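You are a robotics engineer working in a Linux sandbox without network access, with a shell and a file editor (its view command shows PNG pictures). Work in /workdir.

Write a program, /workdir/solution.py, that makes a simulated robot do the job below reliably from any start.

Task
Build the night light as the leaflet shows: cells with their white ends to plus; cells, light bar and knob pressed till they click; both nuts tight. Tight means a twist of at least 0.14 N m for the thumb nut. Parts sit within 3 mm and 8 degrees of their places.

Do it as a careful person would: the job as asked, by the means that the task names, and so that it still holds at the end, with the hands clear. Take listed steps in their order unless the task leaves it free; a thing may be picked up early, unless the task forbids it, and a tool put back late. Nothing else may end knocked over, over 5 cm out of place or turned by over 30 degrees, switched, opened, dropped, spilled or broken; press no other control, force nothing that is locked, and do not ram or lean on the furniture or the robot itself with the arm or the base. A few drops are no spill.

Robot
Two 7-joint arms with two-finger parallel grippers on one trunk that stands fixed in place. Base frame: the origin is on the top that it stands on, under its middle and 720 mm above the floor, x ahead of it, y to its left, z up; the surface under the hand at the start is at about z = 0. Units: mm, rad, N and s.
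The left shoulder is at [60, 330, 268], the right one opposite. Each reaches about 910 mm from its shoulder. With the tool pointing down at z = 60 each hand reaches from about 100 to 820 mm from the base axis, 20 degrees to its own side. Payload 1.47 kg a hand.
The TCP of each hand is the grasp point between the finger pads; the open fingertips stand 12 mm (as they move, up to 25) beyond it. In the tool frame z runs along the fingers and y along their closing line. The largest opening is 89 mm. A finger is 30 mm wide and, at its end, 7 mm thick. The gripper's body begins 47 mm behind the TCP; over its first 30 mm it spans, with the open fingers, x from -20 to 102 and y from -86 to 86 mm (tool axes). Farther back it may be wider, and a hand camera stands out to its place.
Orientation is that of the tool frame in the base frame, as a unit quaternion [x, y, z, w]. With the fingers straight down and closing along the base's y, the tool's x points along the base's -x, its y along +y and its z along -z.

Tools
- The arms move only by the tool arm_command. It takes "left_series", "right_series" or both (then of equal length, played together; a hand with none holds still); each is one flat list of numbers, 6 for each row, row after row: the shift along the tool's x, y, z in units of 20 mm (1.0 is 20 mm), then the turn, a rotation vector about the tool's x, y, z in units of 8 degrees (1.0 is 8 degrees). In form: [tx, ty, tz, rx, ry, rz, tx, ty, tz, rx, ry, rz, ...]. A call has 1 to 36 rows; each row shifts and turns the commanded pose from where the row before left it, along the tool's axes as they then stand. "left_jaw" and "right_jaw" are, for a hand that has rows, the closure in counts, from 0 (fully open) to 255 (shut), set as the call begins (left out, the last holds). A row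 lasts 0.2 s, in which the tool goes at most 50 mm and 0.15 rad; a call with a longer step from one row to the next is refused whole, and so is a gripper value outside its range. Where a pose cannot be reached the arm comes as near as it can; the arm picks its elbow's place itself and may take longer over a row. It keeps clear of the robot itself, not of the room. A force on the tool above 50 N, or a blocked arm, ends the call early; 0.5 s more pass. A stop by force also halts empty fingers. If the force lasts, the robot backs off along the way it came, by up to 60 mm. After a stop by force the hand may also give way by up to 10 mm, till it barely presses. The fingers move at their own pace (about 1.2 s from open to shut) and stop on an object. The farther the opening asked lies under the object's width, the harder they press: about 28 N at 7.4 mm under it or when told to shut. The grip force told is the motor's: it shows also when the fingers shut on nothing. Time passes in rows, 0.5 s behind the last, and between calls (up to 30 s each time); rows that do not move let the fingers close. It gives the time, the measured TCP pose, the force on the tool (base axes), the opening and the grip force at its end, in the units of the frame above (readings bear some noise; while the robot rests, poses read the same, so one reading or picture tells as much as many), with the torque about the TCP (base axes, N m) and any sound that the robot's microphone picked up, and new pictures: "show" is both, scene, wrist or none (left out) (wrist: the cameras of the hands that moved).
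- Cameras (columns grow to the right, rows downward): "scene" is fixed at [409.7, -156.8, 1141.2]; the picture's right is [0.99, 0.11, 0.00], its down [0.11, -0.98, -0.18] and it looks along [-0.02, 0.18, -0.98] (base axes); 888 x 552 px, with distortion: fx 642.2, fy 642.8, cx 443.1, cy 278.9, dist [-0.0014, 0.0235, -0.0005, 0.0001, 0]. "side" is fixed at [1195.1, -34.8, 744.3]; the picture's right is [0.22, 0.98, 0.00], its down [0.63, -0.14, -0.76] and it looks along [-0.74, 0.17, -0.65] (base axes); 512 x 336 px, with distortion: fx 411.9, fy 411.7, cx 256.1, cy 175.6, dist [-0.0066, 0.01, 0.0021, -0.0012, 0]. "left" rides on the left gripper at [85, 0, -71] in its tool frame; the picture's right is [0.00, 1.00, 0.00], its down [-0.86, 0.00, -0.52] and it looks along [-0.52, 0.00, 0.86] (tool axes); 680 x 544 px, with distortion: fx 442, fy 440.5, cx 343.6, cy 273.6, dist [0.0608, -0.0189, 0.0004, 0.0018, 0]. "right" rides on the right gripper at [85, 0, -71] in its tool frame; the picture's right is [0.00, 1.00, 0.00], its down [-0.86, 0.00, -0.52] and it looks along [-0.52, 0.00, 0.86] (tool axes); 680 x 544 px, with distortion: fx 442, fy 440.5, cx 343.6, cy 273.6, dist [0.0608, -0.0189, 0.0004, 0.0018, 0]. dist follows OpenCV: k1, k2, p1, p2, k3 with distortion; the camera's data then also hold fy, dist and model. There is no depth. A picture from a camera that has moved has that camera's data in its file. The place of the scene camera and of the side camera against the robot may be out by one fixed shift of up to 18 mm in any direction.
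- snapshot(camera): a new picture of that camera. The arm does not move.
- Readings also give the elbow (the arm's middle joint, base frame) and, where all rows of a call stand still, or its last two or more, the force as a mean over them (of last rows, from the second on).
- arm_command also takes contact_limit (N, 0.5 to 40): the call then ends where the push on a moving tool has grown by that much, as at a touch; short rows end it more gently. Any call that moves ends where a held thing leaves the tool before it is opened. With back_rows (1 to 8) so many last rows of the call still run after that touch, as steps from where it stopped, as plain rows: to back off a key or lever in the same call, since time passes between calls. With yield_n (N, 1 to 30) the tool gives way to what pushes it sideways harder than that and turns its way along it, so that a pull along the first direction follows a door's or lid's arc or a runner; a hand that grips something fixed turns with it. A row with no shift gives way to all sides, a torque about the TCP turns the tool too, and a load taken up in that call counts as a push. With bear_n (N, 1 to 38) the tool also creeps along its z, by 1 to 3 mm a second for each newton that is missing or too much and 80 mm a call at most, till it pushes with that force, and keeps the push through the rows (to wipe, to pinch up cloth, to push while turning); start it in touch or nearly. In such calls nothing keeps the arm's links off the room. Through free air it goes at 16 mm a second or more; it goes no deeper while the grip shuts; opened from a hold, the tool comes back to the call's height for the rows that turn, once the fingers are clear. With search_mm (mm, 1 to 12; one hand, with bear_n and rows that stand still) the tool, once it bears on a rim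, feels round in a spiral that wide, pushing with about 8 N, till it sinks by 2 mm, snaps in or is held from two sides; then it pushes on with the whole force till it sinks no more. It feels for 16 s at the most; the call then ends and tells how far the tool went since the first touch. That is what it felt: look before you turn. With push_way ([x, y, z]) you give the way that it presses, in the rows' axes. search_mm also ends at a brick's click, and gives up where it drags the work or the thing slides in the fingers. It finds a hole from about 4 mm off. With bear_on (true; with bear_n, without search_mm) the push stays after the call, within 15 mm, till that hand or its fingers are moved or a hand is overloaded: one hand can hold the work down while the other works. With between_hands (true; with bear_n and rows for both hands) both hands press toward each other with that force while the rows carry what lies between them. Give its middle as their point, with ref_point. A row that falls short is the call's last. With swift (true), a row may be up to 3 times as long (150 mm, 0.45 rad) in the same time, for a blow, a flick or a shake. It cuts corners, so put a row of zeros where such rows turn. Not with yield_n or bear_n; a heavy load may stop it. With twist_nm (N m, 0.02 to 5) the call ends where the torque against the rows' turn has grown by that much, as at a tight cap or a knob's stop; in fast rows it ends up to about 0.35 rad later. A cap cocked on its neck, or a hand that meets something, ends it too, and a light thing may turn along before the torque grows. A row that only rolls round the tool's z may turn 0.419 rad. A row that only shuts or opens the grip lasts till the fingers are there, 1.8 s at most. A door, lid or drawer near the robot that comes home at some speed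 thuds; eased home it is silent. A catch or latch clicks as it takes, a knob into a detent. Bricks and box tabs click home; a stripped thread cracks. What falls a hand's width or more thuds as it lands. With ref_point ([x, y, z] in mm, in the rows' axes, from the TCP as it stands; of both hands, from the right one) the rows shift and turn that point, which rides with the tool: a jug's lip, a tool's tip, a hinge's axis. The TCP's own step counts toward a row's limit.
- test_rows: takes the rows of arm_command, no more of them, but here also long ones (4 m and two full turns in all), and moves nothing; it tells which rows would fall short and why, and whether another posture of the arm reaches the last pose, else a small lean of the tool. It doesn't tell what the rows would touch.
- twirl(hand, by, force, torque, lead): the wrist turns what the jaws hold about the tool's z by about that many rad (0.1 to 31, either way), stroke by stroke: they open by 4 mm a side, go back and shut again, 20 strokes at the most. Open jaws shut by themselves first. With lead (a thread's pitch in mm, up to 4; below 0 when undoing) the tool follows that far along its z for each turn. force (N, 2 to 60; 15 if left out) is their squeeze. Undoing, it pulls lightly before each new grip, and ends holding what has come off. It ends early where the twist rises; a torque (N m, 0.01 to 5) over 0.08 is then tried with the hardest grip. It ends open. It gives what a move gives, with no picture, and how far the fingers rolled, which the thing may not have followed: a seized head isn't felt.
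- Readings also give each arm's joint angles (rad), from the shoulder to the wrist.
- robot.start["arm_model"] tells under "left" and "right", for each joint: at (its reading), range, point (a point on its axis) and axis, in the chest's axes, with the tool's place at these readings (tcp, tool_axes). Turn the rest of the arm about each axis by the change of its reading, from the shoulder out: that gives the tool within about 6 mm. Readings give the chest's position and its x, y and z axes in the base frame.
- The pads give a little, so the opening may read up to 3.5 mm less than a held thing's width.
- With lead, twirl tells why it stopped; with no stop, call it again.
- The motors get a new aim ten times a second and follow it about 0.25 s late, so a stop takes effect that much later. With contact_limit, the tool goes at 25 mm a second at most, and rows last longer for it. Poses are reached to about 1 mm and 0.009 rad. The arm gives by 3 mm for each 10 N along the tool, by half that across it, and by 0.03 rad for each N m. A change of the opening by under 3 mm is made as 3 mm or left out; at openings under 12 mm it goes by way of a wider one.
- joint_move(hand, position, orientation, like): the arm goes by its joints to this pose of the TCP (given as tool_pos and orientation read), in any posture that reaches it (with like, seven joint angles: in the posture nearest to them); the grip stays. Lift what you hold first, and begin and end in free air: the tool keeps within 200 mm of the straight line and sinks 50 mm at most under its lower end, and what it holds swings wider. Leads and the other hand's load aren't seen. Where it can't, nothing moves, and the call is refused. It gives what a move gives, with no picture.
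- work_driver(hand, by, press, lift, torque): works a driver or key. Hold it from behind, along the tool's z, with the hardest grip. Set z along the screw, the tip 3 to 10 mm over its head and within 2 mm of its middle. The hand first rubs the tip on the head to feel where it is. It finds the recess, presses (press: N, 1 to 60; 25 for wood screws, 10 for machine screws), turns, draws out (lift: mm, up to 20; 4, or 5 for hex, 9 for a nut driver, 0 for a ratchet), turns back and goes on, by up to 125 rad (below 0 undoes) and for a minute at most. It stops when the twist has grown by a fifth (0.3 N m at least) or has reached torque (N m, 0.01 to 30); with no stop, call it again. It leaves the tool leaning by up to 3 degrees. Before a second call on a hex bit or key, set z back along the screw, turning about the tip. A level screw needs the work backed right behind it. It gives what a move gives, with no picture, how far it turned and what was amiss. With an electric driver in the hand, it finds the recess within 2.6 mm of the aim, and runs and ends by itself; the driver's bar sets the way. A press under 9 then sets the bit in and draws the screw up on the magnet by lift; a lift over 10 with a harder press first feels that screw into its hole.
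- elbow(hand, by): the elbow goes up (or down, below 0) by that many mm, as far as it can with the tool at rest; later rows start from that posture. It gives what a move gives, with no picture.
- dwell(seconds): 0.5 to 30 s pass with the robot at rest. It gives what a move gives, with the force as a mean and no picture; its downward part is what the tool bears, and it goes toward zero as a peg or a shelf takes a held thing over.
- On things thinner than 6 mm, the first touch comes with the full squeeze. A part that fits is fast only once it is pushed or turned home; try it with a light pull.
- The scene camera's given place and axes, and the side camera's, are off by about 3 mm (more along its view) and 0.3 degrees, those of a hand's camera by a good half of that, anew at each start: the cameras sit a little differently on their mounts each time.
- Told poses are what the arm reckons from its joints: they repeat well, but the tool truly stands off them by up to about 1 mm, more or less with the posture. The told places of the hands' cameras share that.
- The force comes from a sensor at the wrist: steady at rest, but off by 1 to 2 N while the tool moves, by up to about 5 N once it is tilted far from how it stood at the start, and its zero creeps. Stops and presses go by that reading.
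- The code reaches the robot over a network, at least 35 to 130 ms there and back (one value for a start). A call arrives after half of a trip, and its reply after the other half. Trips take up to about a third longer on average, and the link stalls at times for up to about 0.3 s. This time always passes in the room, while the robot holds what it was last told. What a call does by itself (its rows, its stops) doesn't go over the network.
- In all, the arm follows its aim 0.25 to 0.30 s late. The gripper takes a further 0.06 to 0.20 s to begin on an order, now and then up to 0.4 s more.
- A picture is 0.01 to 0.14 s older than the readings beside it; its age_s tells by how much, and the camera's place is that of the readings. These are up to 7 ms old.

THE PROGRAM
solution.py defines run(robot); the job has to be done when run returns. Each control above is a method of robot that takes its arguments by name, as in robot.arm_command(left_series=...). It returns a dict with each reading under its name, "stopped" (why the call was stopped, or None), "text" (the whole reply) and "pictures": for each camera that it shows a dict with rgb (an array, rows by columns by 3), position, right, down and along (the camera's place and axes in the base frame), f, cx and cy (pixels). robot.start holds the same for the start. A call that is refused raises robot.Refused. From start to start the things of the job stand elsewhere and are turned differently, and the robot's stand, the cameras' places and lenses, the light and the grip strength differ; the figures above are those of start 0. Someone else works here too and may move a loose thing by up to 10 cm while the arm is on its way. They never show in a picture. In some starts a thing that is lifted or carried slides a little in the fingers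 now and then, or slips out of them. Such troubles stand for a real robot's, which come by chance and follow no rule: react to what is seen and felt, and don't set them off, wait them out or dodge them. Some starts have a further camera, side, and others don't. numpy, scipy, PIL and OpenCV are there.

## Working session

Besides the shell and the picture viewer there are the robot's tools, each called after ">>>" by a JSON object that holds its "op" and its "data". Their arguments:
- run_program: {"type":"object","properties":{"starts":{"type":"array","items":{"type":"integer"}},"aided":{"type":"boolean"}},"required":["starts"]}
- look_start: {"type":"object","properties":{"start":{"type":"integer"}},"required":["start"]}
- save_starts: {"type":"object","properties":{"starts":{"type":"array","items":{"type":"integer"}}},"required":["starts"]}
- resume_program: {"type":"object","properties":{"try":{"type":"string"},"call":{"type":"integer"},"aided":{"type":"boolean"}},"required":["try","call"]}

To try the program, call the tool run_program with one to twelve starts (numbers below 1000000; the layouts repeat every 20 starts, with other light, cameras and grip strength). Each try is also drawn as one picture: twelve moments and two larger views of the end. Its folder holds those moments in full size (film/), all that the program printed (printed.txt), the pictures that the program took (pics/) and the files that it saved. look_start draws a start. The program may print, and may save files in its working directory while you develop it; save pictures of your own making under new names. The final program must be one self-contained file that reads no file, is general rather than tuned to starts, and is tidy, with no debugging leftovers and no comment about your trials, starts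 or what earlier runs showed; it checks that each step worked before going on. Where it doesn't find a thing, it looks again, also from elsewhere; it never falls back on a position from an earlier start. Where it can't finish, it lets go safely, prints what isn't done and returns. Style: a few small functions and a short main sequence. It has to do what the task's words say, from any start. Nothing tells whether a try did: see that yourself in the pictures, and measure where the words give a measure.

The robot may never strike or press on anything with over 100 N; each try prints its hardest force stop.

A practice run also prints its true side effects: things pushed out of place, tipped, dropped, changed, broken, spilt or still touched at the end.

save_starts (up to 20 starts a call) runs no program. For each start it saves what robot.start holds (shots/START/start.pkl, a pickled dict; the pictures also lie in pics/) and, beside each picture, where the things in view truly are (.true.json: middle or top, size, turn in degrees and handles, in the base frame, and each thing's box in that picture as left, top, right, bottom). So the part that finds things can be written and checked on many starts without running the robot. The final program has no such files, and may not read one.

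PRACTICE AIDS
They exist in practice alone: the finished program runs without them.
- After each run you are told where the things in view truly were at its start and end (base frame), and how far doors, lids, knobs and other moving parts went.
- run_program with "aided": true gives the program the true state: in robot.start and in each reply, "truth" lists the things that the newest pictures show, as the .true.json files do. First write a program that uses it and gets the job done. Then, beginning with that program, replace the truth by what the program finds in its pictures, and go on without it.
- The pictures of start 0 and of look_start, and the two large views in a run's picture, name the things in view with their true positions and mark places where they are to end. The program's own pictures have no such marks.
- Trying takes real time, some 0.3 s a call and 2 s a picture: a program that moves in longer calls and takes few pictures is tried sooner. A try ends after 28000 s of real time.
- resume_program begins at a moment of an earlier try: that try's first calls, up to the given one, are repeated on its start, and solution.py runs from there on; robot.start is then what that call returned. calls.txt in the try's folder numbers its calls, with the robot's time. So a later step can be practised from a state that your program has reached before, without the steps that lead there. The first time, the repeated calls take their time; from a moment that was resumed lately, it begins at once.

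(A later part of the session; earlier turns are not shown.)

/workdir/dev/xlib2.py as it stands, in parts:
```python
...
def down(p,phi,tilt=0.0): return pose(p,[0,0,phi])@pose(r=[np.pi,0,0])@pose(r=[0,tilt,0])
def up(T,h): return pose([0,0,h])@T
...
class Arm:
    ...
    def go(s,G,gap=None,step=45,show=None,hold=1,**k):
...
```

View /workdir/v/b.png

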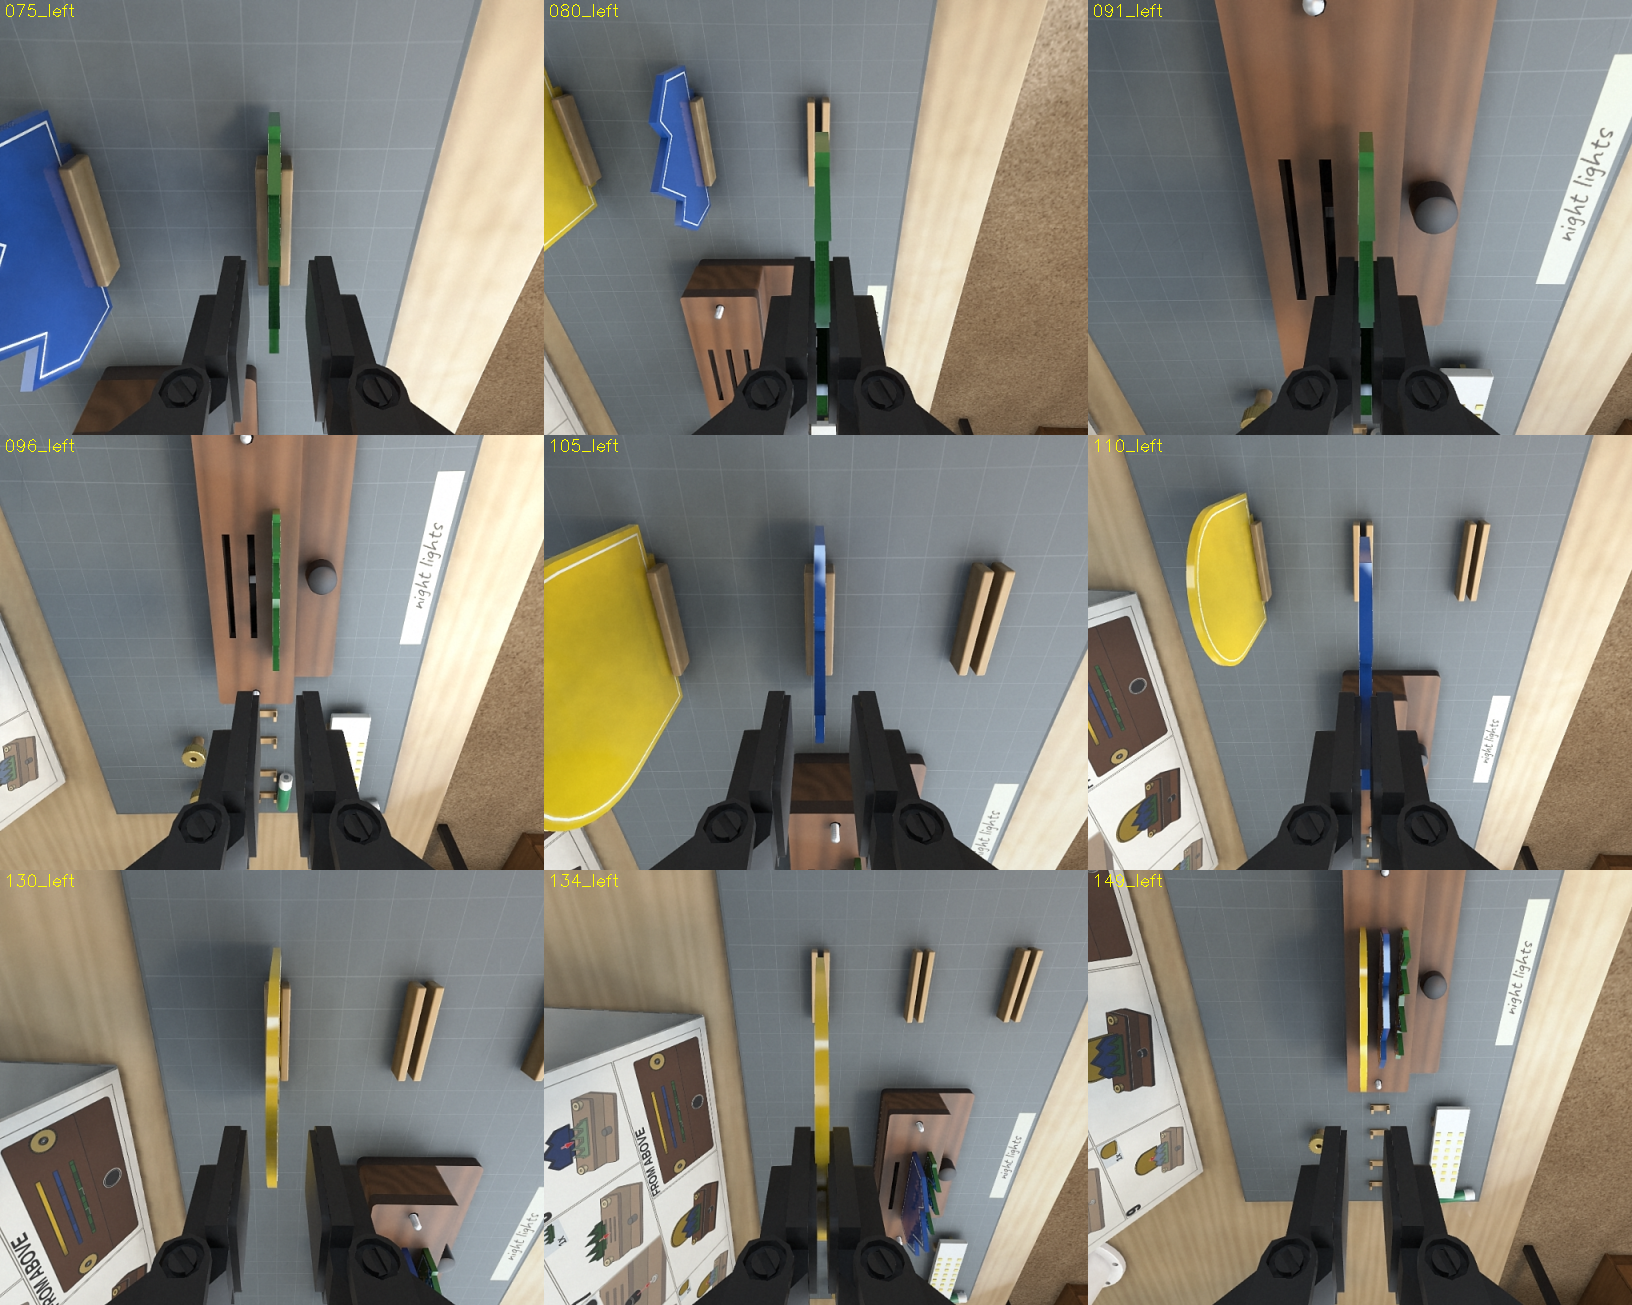

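View /workdir/v/a.png

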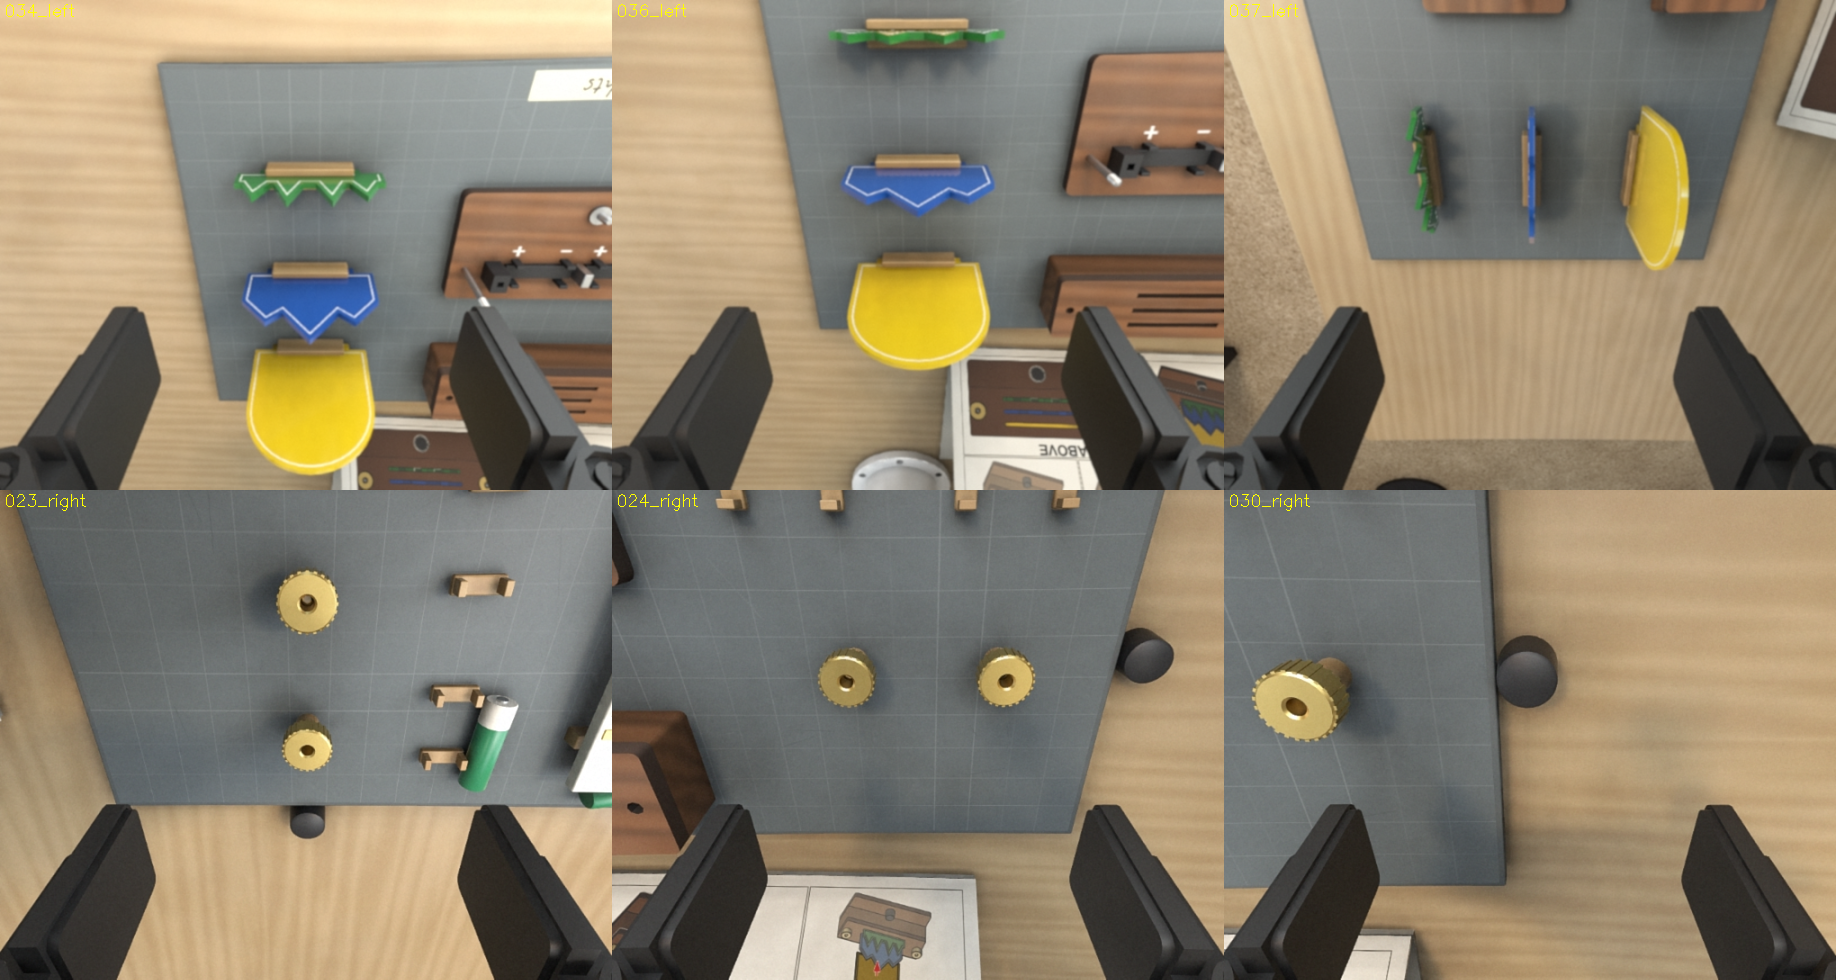

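```bash
cd /workdir
cat > dev/x6.py <<'E'
def things(A):
    return A.r.get('truth',[])
def run(robot):
    R=Arm(robot,'right'); L=Arm(robot,'left'); pi=np.pi
    known={}
    def note(r):
        for t in r.get('truth',[]):
            known[(t['name'],tuple(np.round(np.array(t['centre'])/15)))]=t
    note(robot.start)
    def bearing(A,p): return np.arctan2(p[1]-A.sh[1],p[0]-A.sh[0])
    def park(A):
        A.go(up(A.aim,max(0,380-A.aim[2,3])),hold=0); p=[270,np.sign(A.sh[1])*470,380]; A.go(down(p,bearing(A,p)),hold=0)
    def shot(A,G,tag):
        r=A.go(G,show='wrist'); note(r); print('SHOT',tag,A.side,r[A.side+'_elbow'],A.q)
    for A in (R,L): A.go(up(A.aim,max(0,380-A.aim[2,3])),hold=0)
    park(R); park(L)
    for A,s in ((R,-1),(L,1)):
        for x,y,z in ((230,130,430),(520,150,380),(500,0,380)):
            p=[x,s*y,z]; shot(A,down(p,0,0.54),'survey')
        park(A)
    T=list(known.values()); leaf=[t for t in T if 'leaflet' in t['name']]
    board=[t for t in T if 'board' in t['name']][0]; by=np.radians(board['yaw'])
    def near_leaf(p,m):
        if not leaf: return p[1]>40 and p[0]>450
        a=np.radians(leaf[0]['yaw']); d=np.array(p[:2])-leaf[0]['centre'][:2]
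        u=d[0]*np.cos(a)+d[1]*np.sin(a); v=-d[0]*np.sin(a)+d[1]*np.cos(a)
        return np.hypot(max(abs(u)-210,0),max(abs(v)-96,0))<m
    for A in (R,L):
        used=False
        for t in T:
            n=t['name']; p=np.array(t['centre'])
            if any(w in n for w in ('leaflet','board')): continue
            far=np.hypot(*(p-R.sh)[:2])>660 or 'panel' in n
            if far!=(A is L) or near_leaf(p,45) or np.hypot(*(p-A.sh)[:2])<230 or np.hypot(*p[:2])<170: continue
            b=bearing(A,p); top=t['foot_top_z'][1]; used=True
            close=near_leaf(p,120)
            phi=by-pi/2 if close or 'panel' in n else b
            if abs((phi-b+pi)%(2*pi)-pi)>2.4: continue
            A.go(up(A.aim,max(0,(300 if close or near_leaf(A.aim[:3,3],120) else 200)-A.aim[2,3])),hold=0)
            A.go(down([p[0],p[1],max(A.aim[2,3],top+170)],phi),hold=0)
            shot(A,down([p[0],p[1],top+170],phi),'hover '+n)
            if not close and 'panel' not in n:
                a=np.radians(t['yaw']); a=b+(a-b+pi/2)%pi-pi/2
                shot(A,down([p[0],p[1],max(top,58 if 'knob' in n else 0)+55],a),'close '+n)
            if 'knob' in n and t['tilt']>60 and not close:
                for k in (-2,-1,0,1,2):
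                    shot(A,down([p[0],p[1],top+55],b+k*1.1),'round '+n)
        if used: park(A)
E
cat dev/xlib2.py dev/x6.py > solution.py
```

```text
(no output)
```

>>> {"op": "run_program", "data": {"starts": [41,42,45,46,48,50,51,54,55,57], "aided": true}}

```text
start 41: the program ran to its end; ended at 115 s after 60 calls; force stops 0; side effects: none; picture: runs/008_start41/film.png
truly, at the start (base frame, mm): slotted cover middle [413.0, 87.0, 29.0], turned -100.0 degrees; forest panel middle [580.0, 305.0, 38.0], turned 90.0 degrees; mountain panel middle [495.0, 305.0, 52.0], turned 90.0 degrees; sun panel middle [408.0, 305.0, 68.0], turned 90.0 degrees; battery cell middle [477.0, -242.0, 7.0], turned 126.0 degrees; battery cell middle [529.0, -143.0, 17.0], turned 178.0 degrees; light bar middle [551.0, -51.0, 21.0], turned 162.0 degrees; thumb nut middle [440.0, -145.0, 29.0], turned 90.0 degrees; thumb nut middle [440.0, -80.0, 29.0], turned 90.0 degrees; dimmer knob middle [331.0, -103.0, 18.0], turned 8.0 degrees; night light leaflet middle [172.0, -12.0, 133.0], turned 94.0 degrees; night light kit board middle [490.0, 100.0, 14.0], turned 90.0 degrees; night light base middle [520.0, 100.0, 39.0], turned 90.0 degrees
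truly, at the end (base frame, mm): slotted cover middle [413.0, 87.0, 29.0], turned -100.0 degrees; forest panel middle [580.0, 305.0, 38.0], turned 90.0 degrees; mountain panel middle [495.0, 305.0, 52.0], turned 90.0 degrees; sun panel middle [408.0, 305.0, 68.0], turned 90.0 degrees; battery cell middle [477.0, -242.0, 7.0], turned 126.0 degrees; battery cell middle [581.0, -123.0, 17.0], turned -163.0 degrees; light bar middle [551.0, -51.0, 21.0], turned 162.0 degrees; thumb nut middle [440.0, -145.0, 29.0], turned 90.0 degrees; thumb nut middle [440.0, -80.0, 29.0], turned 90.0 degrees; dimmer knob middle [331.0, -103.0, 18.0], turned 8.0 degrees
 -0.7 -0.4] [ 330.3 -103.7  299.6] gap 88.8 gf 0.1 F [-0.1  0.2 -0.2] M [-0.02, -0.01, 0.01] 
  88.5 r go err [-0.1  0.1  0.5] [519.9 100.1 300.5] gap 88.8 gf 0.2 F [-0.2 -0.1  0.1] M [0.03, -0.02, 0.0] 
  89.7 r go err [-0.5 -0.3  0.1] [519.5  99.7 238.1] gap 88.8 gf 0.1 F [ 0.   0.1 -0.2] M [-0.01, 0.0, -0.01] 
SHOT hover night light base right [251.9, -232.0, 474.0] [ 0.319  0.665  0.681  1.211 -0.405  1.4    0.208]
  91.7 r go err [-0.3 -0.6  0. ] [519.7  99.4 123. ] gap 88.8 gf 0.0 F [0.1 0.1 0. ] M [-0.02, 0.0, 0.0] 
SHOT close night light base right [282.7, -245.0, 444.9] [ 0.209  0.799  0.784  1.415 -0.581  1.169 -0.503]
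  93.8 r go err [ -0.9  -0.5 -18.8] [519.1  99.5 361.2] gap 88.8 gf 0.1 F [ 0.2  0.1 -0.2] M [-0.01, 0.03, 0.0] right hand out of reach, approached as far as the arm can: row 6 (row 6: the arm is stretched; short by 19.0 mm and 0.0 rad)
  98.7 r go err [ -0.7   0.2 -19.9] [ 269.3 -469.8  360.1] gap 88.8 gf 0.0 F [ 0.1  0.3 -0.1] M [-0.03, 0.02, 0.0] 
 100.3 l go err [-0.2  0.7  0.6] [269.8 470.7 380.6] gap 88.8 gf 0.0 F [-0.2  0.2  0.4] M [-0.02, -0.04, -0.01] 
 103.3 l go err [-0.1  1.4  0.3] [579.9 306.4 380.3] gap 88.8 gf 0.1 F [ 0.2 -0.2 -0.2] M [0.04, 0.04, 0.0] 
 105.7 l go err [-0.2  0.   0.4] [579.8 305.  236.4] gap 88.8 gf 0.0 F [-0.1 -0.3 -0.3] M [0.04, -0.02, -0.01] 
SHOT hover forest panel left [160.1, 334.0, 547.9] [-0.15   0.166  0.213  1.817 -0.037  1.161  0.077]
 106.5 l go err [-0.2  0.2  0.4] [579.8 305.2 236.4] gap 88.8 gf 0.1 F [-0.1 -0.3 -0.3] M [0.04, -0.03, -0.01] 
 107.6 l go err [-0.2  0.3  0.1] [494.8 305.3 264.1] gap 88.8 gf 0.1 F [ 0.4 -0.4  0.5] M [0.06, 0.05, 0.01] 
 108.6 l go err [-0.1  0.2 -0.2] [494.9 305.2 263.8] gap 88.8 gf 0.2 F [ 0.2 -0.2  0.5] M [0.04, 0.01, 0.0] 
SHOT hover mountain panel left [72.0, 321.0, 565.1] [-0.159 -0.138  0.204  2.084  0.031  1.192  0.035]
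 109.4 l go err [-0.1  0.2 -0.2] [494.9 305.2 263.8] gap 88.8 gf 0.1 F [ 0.2 -0.2  0.3] M [0.04, 0.01, 0.01] 
 110.6 l go err [-0.4  0.3 -0.5] [407.6 305.3 296.5] gap 88.8 gf 0.0 F [0.2 0.5 0.2] M [-0.07, 0.03, 0.01] 
 111.6 l go err [-0.1  0.3 -0.2] [407.9 305.3 296.8] gap 88.8 gf 0.1 F [0.2 0.  0.2] M [-0.01, 0.02, 0.0] 
SHOT hover sun panel left [-19.0, 305.9, 554.0] [-0.173 -0.454  0.199  2.269  0.091  1.319 -0.012]
 112.7 l go err [-0.3  0.5  0.5] [407.7 305.5 380.5] gap 88.8 gf 0.0 F [-0.1  0.1  0.2] M [0.0, -0.02, 0.0] 
 115.2 l go err [0.6 0.1 0.5] [270.6 470.1 380.5] gap 88.8 gf 0.0 F [ 0.  -0.1 -0.1] M [0.01, 0.0, -0.01]

start 42: the program ran to its end; ended at 98 s after 52 calls; force stops 0; side effects: none; picture: runs/008_start42/film.png
truly, at the start (base frame, mm): slotted cover middle [359.0, 115.0, 29.0], turned -123.0 degrees; forest panel middle [626.0, 88.0, 38.0], turned 45.0 degrees; mountain panel middle [566.0, 148.0, 52.0], turned 45.0 degrees; sun panel middle [505.0, 210.0, 68.0], turned 45.0 degrees; battery cell middle [194.0, -252.0, 7.0], turned -152.0 degrees; battery cell middle [83.0, -167.0, 7.0], turned 137.0 degrees; light bar middle [329.0, -254.0, 20.0], turned -11.0 degrees; thumb nut middle [209.0, -131.0, 29.0], turned 45.0 degrees; thumb nut middle [255.0, -85.0, 29.0], turned 45.0 degrees; dimmer knob middle [425.0, -226.0, 12.0], turned -166.0 degrees; night light base middle [438.0, -14.0, 39.0], turned 45.0 degrees; night light kit board middle [417.0, 7.0, 14.0], turned 45.0 degrees; night light leaflet middle [257.0, 278.0, 133.0], turned 44.0 degrees
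truly, at the end (base frame, mm): slotted cover middle [359.0, 115.0, 29.0], turned -123.0 degrees; forest panel middle [626.0, 88.0, 38.0], turned 45.0 degrees; mountain panel middle [566.0, 148.0, 52.0], turned 45.0 degrees; sun panel middle [505.0, 210.0, 68.0], turned 45.0 degrees; battery cell middle [194.0, -252.0, 7.0], turned -152.0 degrees; battery cell middle [83.0, -167.0, 7.0], turned 137.0 degrees; light bar middle [329.0, -254.0, 20.0], turned -11.0 degrees; thumb nut middle [209.0, -131.0, 29.0], turned 45.0 degrees; thumb nut middle [255.0, -85.0, 29.0], turned 45.0 degrees; dimmer knob middle [425.0, -226.0, 12.0], turned -166.0 degrees; night light leaflet middle [265.0, 269.0, 133.0], turned 47.0 degrees
OT close dimmer knob right [75.0, -317.0, 565.1] [ 0.037 -0.122  0.237  2.534  0.049  0.726 -0.007]
  72.0 r go err [-0.3 -1.5  0.6] [ 424.7 -227.5  200.6] gap 88.8 gf 0.1 F [-0.2 -0.2  0.1] M [0.04, -0.04, -0.01] 
  73.6 r go err [-0.3  0.   0.2] [437.7 -14.  238.2] gap 88.8 gf 0.0 F [-0.3  0.3 -0.4] M [-0.02, -0.03, 0.02] 
  74.6 r go err [ 0.2 -1.   0.1] [438.2 -15.  238.1] gap 88.8 gf 0.0 F [-0.2 -0.1  0.1] M [0.02, -0.04, 0.0] 
SHOT hover night light base right [121.0, -290.9, 557.1] [ 0.255  0.073  0.452  1.934 -0.033  1.138  0.023]
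  76.0 r go err [ 0.4 -0.9  0.4] [438.4 -14.9 123.4] gap 88.8 gf 0.0 F [ 0.1  0.1 -0.1] M [-0.01, 0.01, 0.0] 
SHOT close night light base right [163.0, -278.1, 543.1] [ 2.71e-01  2.29e-01  4.38e-01  2.10e+00 -1.24e-01  8.41e-01 -2.00e-03]
  77.9 r go err [-0.2 -1.1 -0.1] [437.8 -15.1 379.9] gap 88.8 gf 0.0 F [ 0.2 -0.1 -0.3] M [0.02, 0.02, 0.0] 
  80.9 r go err [-1.3 -0.8  0. ] [ 268.7 -470.8  380. ] gap 88.8 gf 0.1 F [ 0.1  0.  -0.1] M [0.01, 0.01, 0.0] 
  81.7 l go err [ 0.4  0.3 -0.4] [270.4 470.3 379.6] gap 88.8 gf 0.0 F [ 0.1 -0.1  0.1] M [0.02, 0.01, 0.01] 
  85.3 l go err [-0.6 -1.  -0.4] [625.4  87.  379.6] gap 88.8 gf 0.0 F [ 0.3  0.  -0.3] M [0.0, 0.04, 0.0] 
  86.9 l go err [-0.5  0.  -0.6] [625.5  88.  235.4] gap 88.8 gf 0.0 F [-0.2 -0.6 -0.3] M [0.08, -0.05, 0.0] 
SHOT hover forest panel left [257.9, 305.0, 489.0] [-0.026  0.585  0.623  1.321 -0.335  1.342 -0.192]
  87.8 l go err [-0.4 -0.1 -0.2] [625.6  87.9 235.8] gap 88.8 gf 0.1 F [ 0.  -0.1 -0.2] M [0.01, -0.01, 0.0] 
  89.6 l go err [ 0.6 -1.4 -0.1] [566.6 146.6 263.9] gap 88.8 gf 0.1 F [-0.1  0.2 -0.2] M [-0.04, -0.02, 0.0] 
  91.4 l go err [ 0.  -0.5 -0.2] [566.  147.5 263.8] gap 88.8 gf 0.0 F [ 0.1  0.4 -0.1] M [-0.06, 0.0, 0.0] 
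SHOT hover mountain panel left [179.0, 326.0, 540.8] [-0.243  0.26   0.67   1.676 -0.166  1.265 -0.323]
  92.2 l go err [ 0.  -0.5 -0.2] [566.  147.5 263.8] gap 88.8 gf 0.1 F [ 0.   0.2 -0.1] M [-0.03, -0.01, 0.0] 
  93.4 l go err [-0.3 -0.1  0.2] [504.7 209.9 297.2] gap 88.8 gf 0.1 F [0.2 0.  0. ] M [0.01, 0.04, 0.0] 
  94.5 l go err [-0.2  0.  -0.2] [504.8 210.  296.8] gap 88.8 gf 0.0 F [ 0.4 -0.1  0.2] M [0.02, 0.06, 0.0] 
SHOT hover sun panel left [90.0, 309.0, 562.8] [-0.375 -0.079  0.614  1.915  0.049  1.292 -0.56 ]
  95.6 l go err [0. 0. 0.] [505. 210. 380.] gap 88.8 gf 0.0 F [0.3 0.  0.1] M [-0.01, 0.05, -0.01] 
  98.4 l go err [ 0.4  0.2 -0.7] [270.4 470.2 379.3] gap 88.8 gf 0.1 F [0.6 0.3 0.1] M [-0.04, 0.09, 0.0]

start 45: the program ran to its end; ended at 129 s after 64 calls; force stops 0; side effects: none; picture: runs/008_start45/film.png
truly, at the start (base frame, mm): slotted cover middle [367.0, 35.0, 29.0], turned 106.0 degrees; forest panel middle [580.0, 205.0, 38.0], turned 90.0 degrees; mountain panel middle [495.0, 205.0, 52.0], turned 90.0 degrees; sun panel middle [410.0, 205.0, 68.0], turned 90.0 degrees; battery cell middle [527.0, -338.0, 7.0], turned -25.0 degrees; battery cell middle [380.0, -164.0, 17.0], turned -35.0 degrees; light bar middle [535.0, -162.0, 19.0], turned -169.0 degrees; thumb nut middle [440.0, -245.0, 29.0], turned 90.0 degrees; thumb nut middle [440.0, -180.0, 29.0], turned 90.0 degrees; dimmer knob middle [663.0, -213.0, 11.0], turned -98.0 degrees; night light leaflet middle [181.0, -31.0, 133.0], turned 94.0 degrees; night light kit board middle [490.0, 0.0, 14.0], turned 90.0 degrees; night light base middle [520.0, 0.0, 39.0], turned 90.0 degrees
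truly, at the end (base frame, mm): slotted cover middle [367.0, 35.0, 29.0], turned 106.0 degrees; forest panel middle [580.0, 205.0, 38.0], turned 90.0 degrees; mountain panel middle [495.0, 205.0, 52.0], turned 90.0 degrees; sun panel middle [410.0, 205.0, 68.0], turned 90.0 degrees; battery cell middle [527.0, -338.0, 7.0], turned -25.0 degrees; battery cell middle [380.0, -164.0, 17.0], turned -35.0 degrees; light bar middle [535.0, -162.0, 19.0], turned -169.0 degrees; thumb nut middle [440.0, -245.0, 29.0], turned 90.0 degrees; thumb nut middle [440.0, -180.0, 29.0], turned 90.0 degrees; dimmer knob middle [663.0, -213.0, 11.0], turned -98.0 degrees
0.0] 
SHOT round dimmer knob right [293.0, -381.2, 445.9] [-0.365  0.792  0.737  1.553 -0.595  1.03  -1.861]
 101.3 r go err [-0.8  0.2 -1.2] [ 662.2 -212.8  198.8] gap 88.8 gf 0.1 F [ 0.  -0.6  0.2] M [0.08, -0.01, 0.0] 
 104.5 r go err [-1.5 -1.  -0.9] [518.5  -1.  237.1] gap 88.8 gf 0.0 F [ 0.2  0.  -0.1] M [0.0, 0.01, 0.0] 
 105.5 r go err [-1.8 -0.8 -1.1] [518.2  -0.8 236.9] gap 88.8 gf 0.1 F [0.  0.1 0. ] M [-0.01, 0.0, 0.0] 
SHOT hover night light base right [203.0, -284.8, 525.0] [ 0.098  0.375  0.634  1.606 -0.23   1.237  0.145]
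 107.8 r go err [-1.9  0.  -1. ] [518.1   0.  122. ] gap 88.8 gf 0.0 F [ 0.  -0.1  0. ] M [0.03, 0.0, 0.0] 
SHOT close night light base right [247.0, -295.9, 497.0] [-0.012  0.552  0.752  1.773 -0.445  0.995 -0.66 ]
 109.6 r go err [-2.1 -0.6 -1.5] [517.9  -0.6 378.5] gap 88.8 gf 0.1 F [ 0.2 -0.4 -0.2] M [0.05, 0.03, 0.0] 
 113.4 r go err [-0.7 -1.3 -0.8] [ 269.3 -471.3  379.2] gap 88.8 gf 0.0 F [ 0.  -0.1  0.1] M [0.02, 0.0, 0.0] 
 115.0 l go err [-0.5  0.8  0.8] [269.5 470.8 380.8] gap 88.8 gf 0.0 F [-0.3  0.2 -0.3] M [-0.03, -0.04, 0.0] 
 117.7 l go err [-0.1 -0.5  1.4] [579.9 204.5 381.4] gap 88.8 gf 0.1 F [-0.2 -0.3  0.5] M [0.03, -0.03, -0.01] 
 119.3 l go err [-1.  -0.2  0.2] [579.  204.8 236.2] gap 88.8 gf 0.1 F [ 0.   0.1 -0.3] M [-0.01, 0.01, -0.01] 
SHOT hover forest panel left [179.0, 338.8, 541.1] [-0.351  0.257  0.658  1.756 -0.166  1.187  0.354]
 120.1 l go err [-0.8 -0.1  0.6] [579.2 204.9 236.6] gap 88.8 gf 0.0 F [ 0.2  0.  -0.5] M [0.01, 0.03, -0.01] 
 121.1 l go err [-1.   0.   0.2] [494.  205.  264.2] gap 88.8 gf 0.0 F [-0.4  0.1 -0.4] M [-0.01, -0.04, 0.0] 
 122.2 l go err [-0.5 -0.3  0.4] [494.5 204.7 264.4] gap 88.8 gf 0.1 F [ 0.2 -0.1 -0.1] M [0.02, 0.03, 0.0] 
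SHOT hover mountain panel left [83.2, 305.0, 564.0] [-0.407 -0.101  0.66   2.025  0.07   1.197  0.227]
 123.0 l go err [-0.5 -0.2  0.3] [494.5 204.8 264.3] gap 88.8 gf 0.1 F [ 0.2  0.2 -0.1] M [-0.02, 0.03, 0.0] 
 124.2 l go err [-1.2  0.2  0.4] [408.8 205.2 297.4] gap 88.8 gf 0.1 F [-0.2  0.  -0.4] M [0.01, -0.01, 0.0] 
 125.2 l go err [-0.4  0.1  0.2] [409.6 205.1 297.2] gap 88.8 gf 0.2 F [ 0.   0.2 -0.4] M [-0.02, 0.0, 0.0] 
SHOT hover sun panel left [-12.0, 274.9, 552.1] [-0.337 -0.443  0.559  2.199  0.239  1.333  0.122]
 126.3 l go err [-0.8  0.7  0.5] [409.2 205.7 380.5] gap 88.8 gf 0.0 F [ 0.2  0.1 -0.8] M [-0.01, 0.03, 0.0] 
 129.1 l go err [ 0.4 -0.2  0.3] [270.4 469.8 380.3] gap 88.8 gf 0.0 F [-0.3  0.5 -0.6] M [-0.07, -0.04, 0.0]

start 46: the program ran to its end; ended at 112 s after 60 calls; force stops 0; side effects: none; picture: runs/008_start46/film.png
truly, at the start (base frame, mm): slotted cover middle [385.0, 100.0, 29.0], turned 90.0 degrees; forest panel middle [580.0, 305.0, 38.0], turned 90.0 degrees; mountain panel middle [495.0, 305.0, 52.0], turned 90.0 degrees; sun panel middle [408.0, 305.0, 68.0], turned 90.0 degrees; battery cell middle [529.0, -153.0, 17.0], turned 86.0 degrees; battery cell middle [612.0, -181.0, 17.0], turned 10.0 degrees; light bar middle [590.0, -105.0, 20.0], turned 90.0 degrees; thumb nut middle [440.0, -145.0, 29.0], turned 90.0 degrees; thumb nut middle [440.0, -80.0, 29.0], turned 90.0 degrees; dimmer knob middle [440.0, -211.0, 8.0], turned -132.0 degrees; night light base middle [520.0, 100.0, 39.0], turned 90.0 degrees; night light kit board middle [490.0, 100.0, 14.0], turned 90.0 degrees; night light leaflet middle [196.0, 67.0, 133.0], turned 88.0 degrees
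truly, at the end (base frame, mm): slotted cover middle [385.0, 100.0, 29.0], turned 90.0 degrees; forest panel middle [580.0, 305.0, 38.0], turned 90.0 degrees; mountain panel middle [495.0, 305.0, 52.0], turned 90.0 degrees; sun panel middle [408.0, 305.0, 68.0], turned 90.0 degrees; battery cell middle [529.0, -153.0, 17.0], turned 86.0 degrees; battery cell middle [612.0, -181.0, 17.0], turned 10.0 degrees; light bar middle [590.0, -105.0, 20.0], turned 90.0 degrees; thumb nut middle [440.0, -145.0, 29.0], turned 90.0 degrees; thumb nut middle [440.0, -80.0, 29.0], turned 90.0 degrees; dimmer knob middle [440.0, -211.0, 8.0], turned -132.0 degrees
 200.3] gap 88.8 gf 0.0 F [-0.1 -0.2  0.1] M [0.03, -0.02, 0.01] 
  86.9 r go err [0.  0.  0.7] [520.  100.  238.7] gap 88.8 gf 0.0 F [-0.2  0.2  0.1] M [-0.02, -0.03, 0.01] 
  87.9 r go err [ 0.1 -0.3  0.9] [520.1  99.7 238.9] gap 88.8 gf 0.1 F [-0.2  0.1  0. ] M [-0.02, -0.03, 0.01] 
SHOT hover night light base right [154.2, -117.0, 453.0] [-1.791 -0.799  2.108  1.192  0.663  1.485 -0.332]
  90.0 r go err [-0.4 -0.1  0.7] [519.6  99.9 123.7] gap 88.8 gf 0.2 F [-0.5  0.   0.4] M [0.01, -0.07, 0.01] 
SHOT close night light base right [155.0, -108.1, 441.1] [-1.813 -0.824  2.3    1.412  0.628  1.187 -1.161]
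  92.3 r go err [ -1.2  -0.4 -18.5] [518.8  99.6 361.5] gap 88.8 gf 0.0 F [-0.1  0.2  0.1] M [-0.03, -0.02, 0.02] right hand out of reach, approached as far as the arm can: row 6 (row 6: the arm is stretched; short by 20.0 mm and 0.0 rad)
  96.6 r go err [ -0.7  -1.2 -19.7] [ 269.3 -471.2  360.3] gap 88.8 gf 0.1 F [-0.3 -0.2  0.1] M [0.03, -0.04, 0.01] 
  98.2 l go err [ 1.   0.3 -0.1] [271.  470.3 379.9] gap 88.8 gf 0.1 F [-0.1  0.5  0. ] M [-0.08, -0.02, -0.01] 
 100.5 l go err [ 0.9 -0.9  0.6] [580.9 304.1 380.6] gap 88.8 gf 0.1 F [-0.2  0.2  0.2] M [-0.06, -0.05, -0.01] 
 102.1 l go err [-0.2 -0.8 -0.2] [579.8 304.2 235.8] gap 88.8 gf 0.1 F [-0.1  0.4 -0.3] M [-0.05, -0.02, 0.0] 
SHOT hover forest panel left [161.0, 342.1, 548.1] [-0.326  0.178  0.408  1.817 -0.08   1.164  0.108]
 102.9 l go err [-0.2 -0.7  0.3] [579.8 304.3 236.3] gap 88.8 gf 0.0 F [ 0.   0.3 -0.2] M [-0.05, 0.0, 0.0] 
 104.1 l go err [-0.3  0.4  0.8] [494.7 305.4 264.8] gap 88.8 gf 0.1 F [-0.3  0.6  0. ] M [-0.1, -0.05, 0.0] 
 105.1 l go err [0.1 0.1 0.7] [495.1 305.1 264.7] gap 88.8 gf 0.0 F [-0.4  0.6 -0.1] M [-0.09, -0.06, -0.01] 
SHOT hover mountain panel left [72.0, 313.1, 565.1] [-0.351 -0.145  0.386  2.08   0.056  1.197  0.012]
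 106.0 l go err [-0.2  0.   0.5] [494.8 305.  300.5] gap 88.8 gf 0.1 F [-0.5  0.4 -0.4] M [-0.05, -0.08, -0.01] 
 107.0 l go err [-0.5 -0.2 -0.3] [407.5 304.8 299.7] gap 88.8 gf 0.1 F [-0.2  0.3  0.1] M [-0.04, -0.03, 0.0] 
 108.0 l go err [ 0.1 -0.3  0.8] [408.1 304.7 297.8] gap 88.8 gf 0.1 F [-0.2  0.5 -0.2] M [-0.07, -0.04, 0.0] 
SHOT hover sun panel left [-18.0, 277.9, 551.0] [-0.384 -0.48   0.37   2.262  0.169  1.335 -0.093]
 109.0 l go err [-0.2  0.6  0.9] [407.8 305.6 380.9] gap 88.8 gf 0.1 F [-0.2  0.7  0.1] M [-0.1, -0.02, -0.01] 
 111.5 l go err [ 1.7 -0.2  1. ] [271.7 469.8 381. ] gap 88.8 gf 0.0 F [-0.2  0.4 -0.5] M [-0.05, -0.03, -0.02]

start 48: the program ran to its end; ended at 118 s after 59 calls; force stops 0; side effects: none; picture: runs/008_start48/film.png
truly, at the start (base frame, mm): slotted cover middle [385.0, 100.0, 29.0], turned 90.0 degrees; forest panel middle [580.0, 305.0, 38.0], turned 90.0 degrees; mountain panel middle [495.0, 305.0, 52.0], turned 90.0 degrees; sun panel middle [408.0, 305.0, 68.0], turned 90.0 degrees; battery cell middle [527.0, -157.0, 17.0], turned 111.0 degrees; battery cell middle [352.0, -101.0, 17.0], turned 140.0 degrees; light bar middle [644.0, 115.0, 17.0], turned 93.0 degrees; thumb nut middle [440.0, -145.0, 29.0], turned 90.0 degrees; thumb nut middle [440.0, -80.0, 29.0], turned 90.0 degrees; dimmer knob middle [316.0, 193.0, 11.0], turned -91.0 degrees; night light leaflet middle [171.0, 5.0, 133.0], turned 92.0 degrees; night light base middle [520.0, 100.0, 39.0], turned 90.0 degrees; night light kit board middle [490.0, 100.0, 14.0], turned 90.0 degrees
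truly, at the end (base frame, mm): slotted cover middle [385.0, 100.0, 29.0], turned 90.0 degrees; forest panel middle [580.0, 305.0, 38.0], turned 90.0 degrees; mountain panel middle [495.0, 305.0, 52.0], turned 90.0 degrees; sun panel middle [408.0, 305.0, 68.0], turned 90.0 degrees; battery cell middle [527.0, -157.0, 17.0], turned 111.0 degrees; battery cell middle [352.0, -101.0, 17.0], turned 140.0 degrees; light bar middle [644.0, 115.0, 17.0], turned 93.0 degrees; thumb nut middle [440.0, -145.0, 29.0], turned 90.0 degrees; thumb nut middle [440.0, -80.0, 29.0], turned 90.0 degrees; dimmer knob middle [316.0, 193.0, 11.0], turned -91.0 degrees
01, 0.01, 0.0] right hand out of reach, approached as far as the arm can: row 6 (row 6: the arm is stretched; short by 20.0 mm and 0.0 rad)
  93.1 r go err [ -2.   -1.7 -20.5] [ 268.  -471.7  359.5] gap 88.8 gf 0.0 F [0. 0. 0.] M [0.01, 0.0, 0.0] 
  94.8 l go err [1.2 0.4 0.5] [271.2 470.4 380.5] gap 88.8 gf 0.0 F [ 0.2 -0.4  0. ] M [0.07, 0.02, 0.0] 
  97.2 l go err [ 0.6 -0.2  0. ] [580.6 304.8 380. ] gap 88.8 gf 0.1 F [ 0.1 -0.3 -0.5] M [0.06, 0.0, 0.01] 
  98.8 l go err [0.2 0.4 0.3] [580.2 305.4 236.3] gap 88.8 gf 0.0 F [-0.1 -0.2  0. ] M [0.06, -0.04, 0.0] 
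SHOT hover forest panel left [160.0, 327.9, 548.2] [-0.007  0.166  0.058  1.815 -0.01   1.162  0.054]
  99.7 l go err [0.2 0.4 0.8] [580.2 305.4 236.8] gap 88.8 gf 0.0 F [-0.2 -0.1 -0.2] M [0.05, -0.04, 0.0] 
 100.9 l go err [0.4 0.3 0.7] [495.4 305.3 264.7] gap 88.8 gf 0.1 F [-0.1 -0.4  0.1] M [0.09, -0.02, -0.01] 
 101.9 l go err [0.5 0.3 0.5] [495.5 305.3 264.5] gap 88.8 gf 0.0 F [-0.1 -0.3 -0.2] M [0.06, -0.03, 0.0] 
SHOT hover mountain panel left [73.1, 327.0, 565.1] [-0.005 -0.133  0.059  2.08   0.009  1.194  0.049]
 102.8 l go err [0.5 0.3 0.5] [495.5 305.3 264.5] gap 88.8 gf 0.1 F [-0.1 -0.2 -0.2] M [0.04, -0.02, -0.01] 
 104.0 l go err [ 0.2 -0.3  0.7] [408.2 304.7 297.7] gap 88.8 gf 0.0 F [ 0.  -0.4 -0.4] M [0.07, 0.0, -0.02] 
 105.1 l go err [-0.2  0.5  0.7] [407.8 305.5 297.7] gap 88.8 gf 0.0 F [ 0.  -0.3 -0.4] M [0.06, 0.0, -0.01] 
SHOT hover sun panel left [-17.9, 327.1, 554.9] [ 0.003 -0.443  0.056  2.267  0.024  1.318  0.045]
 105.9 l go err [-0.3  0.5  0.5] [407.7 305.5 297.5] gap 88.8 gf 0.0 F [ 0.  -0.5 -0.4] M [0.09, 0.0, 0.0] 
 108.0 l go err [ 0.3 -0.2  1.1] [644.3 114.8 298.1] gap 88.8 gf 0.1 F [ 0.  -1.1  0. ] M [0.17, -0.02, 0.0] 
 109.4 l go err [-0.3 -0.1  1.1] [643.7 114.9 195.1] gap 88.8 gf 0.1 F [ 0.1 -0.4 -0.2] M [0.07, 0.0, 0.0] 
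SHOT hover light bar left [252.8, 280.0, 489.1] [ 0.197  0.559  0.211  1.382 -0.113  1.211  0.063]
 112.1 l go err [-0.1 -0.5  1. ] [643.9 114.5  80. ] gap 88.8 gf 0.1 F [ 0.3 -0.3  0.1] M [0.06, 0.04, 0.0] 
SHOT close light bar left [286.9, 297.1, 458.0] [ 0.061  0.712  0.382  1.513 -0.295  0.977 -0.993]
 114.2 l go err [-0.9  0.6 -7.7] [643.1 115.6 372.3] gap 88.8 gf 0.1 F [ 0.5 -0.5 -0.1] M [0.1, 0.06, -0.01] left hand out of reach, approached as far as the arm can: row 7 (row 7: the arm is stretched; short by 9.0 mm and 0.0 rad)
 118.2 l go err [-0.9  0.8 -9.5] [269.1 470.8 370.5] gap 88.8 gf 0.0 F [ 0.1 -0.7  0. ] M [0.12, 0.02, 0.0]

start 50: the program ran to its end; ended at 107 s after 57 calls; force stops 0; side effects: none; picture: runs/008_start50/film.png
truly, at the start (base frame, mm): slotted cover middle [540.0, -64.0, 29.0], turned -126.0 degrees; forest panel middle [661.0, 124.0, 38.0], turned 45.0 degrees; mountain panel middle [601.0, 184.0, 52.0], turned 45.0 degrees; sun panel middle [540.0, 245.0, 68.0], turned 45.0 degrees; battery cell middle [256.0, -174.0, 17.0], turned 23.0 degrees; battery cell middle [323.0, 188.0, 7.0], turned 70.0 degrees; light bar middle [442.0, -169.0, 17.0], turned 145.0 degrees; thumb nut middle [244.0, -95.0, 29.0], turned 45.0 degrees; thumb nut middle [290.0, -49.0, 29.0], turned 45.0 degrees; dimmer knob middle [375.0, 34.0, 18.0], turned -96.0 degrees; night light leaflet middle [213.0, 234.0, 133.0], turned 47.0 degrees; night light kit board middle [453.0, 42.0, 14.0], turned 45.0 degrees; night light base middle [474.0, 21.0, 39.0], turned 45.0 degrees
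truly, at the end (base frame, mm): slotted cover middle [540.0, -64.0, 29.0], turned -126.0 degrees; forest panel middle [661.0, 124.0, 38.0], turned 45.0 degrees; mountain panel middle [601.0, 184.0, 52.0], turned 45.0 degrees; sun panel middle [540.0, 245.0, 68.0], turned 45.0 degrees; battery cell middle [256.0, -174.0, 17.0], turned 23.0 degrees; battery cell middle [340.0, 182.0, 7.0], turned 69.0 degrees; light bar middle [442.0, -169.0, 17.0], turned 145.0 degrees; thumb nut middle [244.0, -95.0, 29.0], turned 45.0 degrees; thumb nut middle [290.0, -49.0, 29.0], turned 45.0 degrees; dimmer knob middle [375.0, 34.0, 18.0], turned -96.0 degrees; night light leaflet middle [224.0, 226.0, 133.0], turned 48.0 degrees
8 gf 0.2 F [-0.4 -0.3 -0.1] M [0.04, -0.07, -0.01] 
  81.0 r go err [-0.3 -0.6 -1.1] [473.7  20.4 236.9] gap 88.8 gf 0.1 F [-0.3 -0.4  0. ] M [0.05, -0.05, -0.01] 
  82.1 r go err [-0.2 -0.5 -0.8] [473.8  20.5 237.2] gap 88.8 gf 0.0 F [-0.3 -0.2  0.2] M [0.03, -0.05, -0.01] 
SHOT hover night light base right [162.1, -264.1, 539.9] [ 0.452  0.244  0.281  1.719 -0.073  1.189  0.047]
  83.5 r go err [ 0.4 -0.5 -1.3] [474.4  20.5 121.7] gap 88.8 gf 0.0 F [ 0.2 -0.1  0.2] M [0.03, 0.02, -0.01] 
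SHOT close night light base right [192.1, -250.0, 523.0] [ 0.454  0.372  0.274  1.89  -0.127  0.899  0.003]
  85.5 r go err [-0.2 -0.5  0. ] [473.8  20.5 380. ] gap 88.8 gf 0.0 F [-0.2 -0.1 -0.2] M [0.01, -0.04, -0.01] 
  88.5 r go err [-0.2 -1.6 -0.5] [ 269.8 -471.6  379.5] gap 88.8 gf 0.1 F [-0.2 -0.3  0. ] M [0.03, -0.03, -0.01] 
  90.2 l go err [-0.6  0.6  0. ] [269.4 470.6 380. ] gap 88.8 gf 0.0 F [ 0.4  0.3 -0.2] M [-0.03, 0.05, -0.01] 
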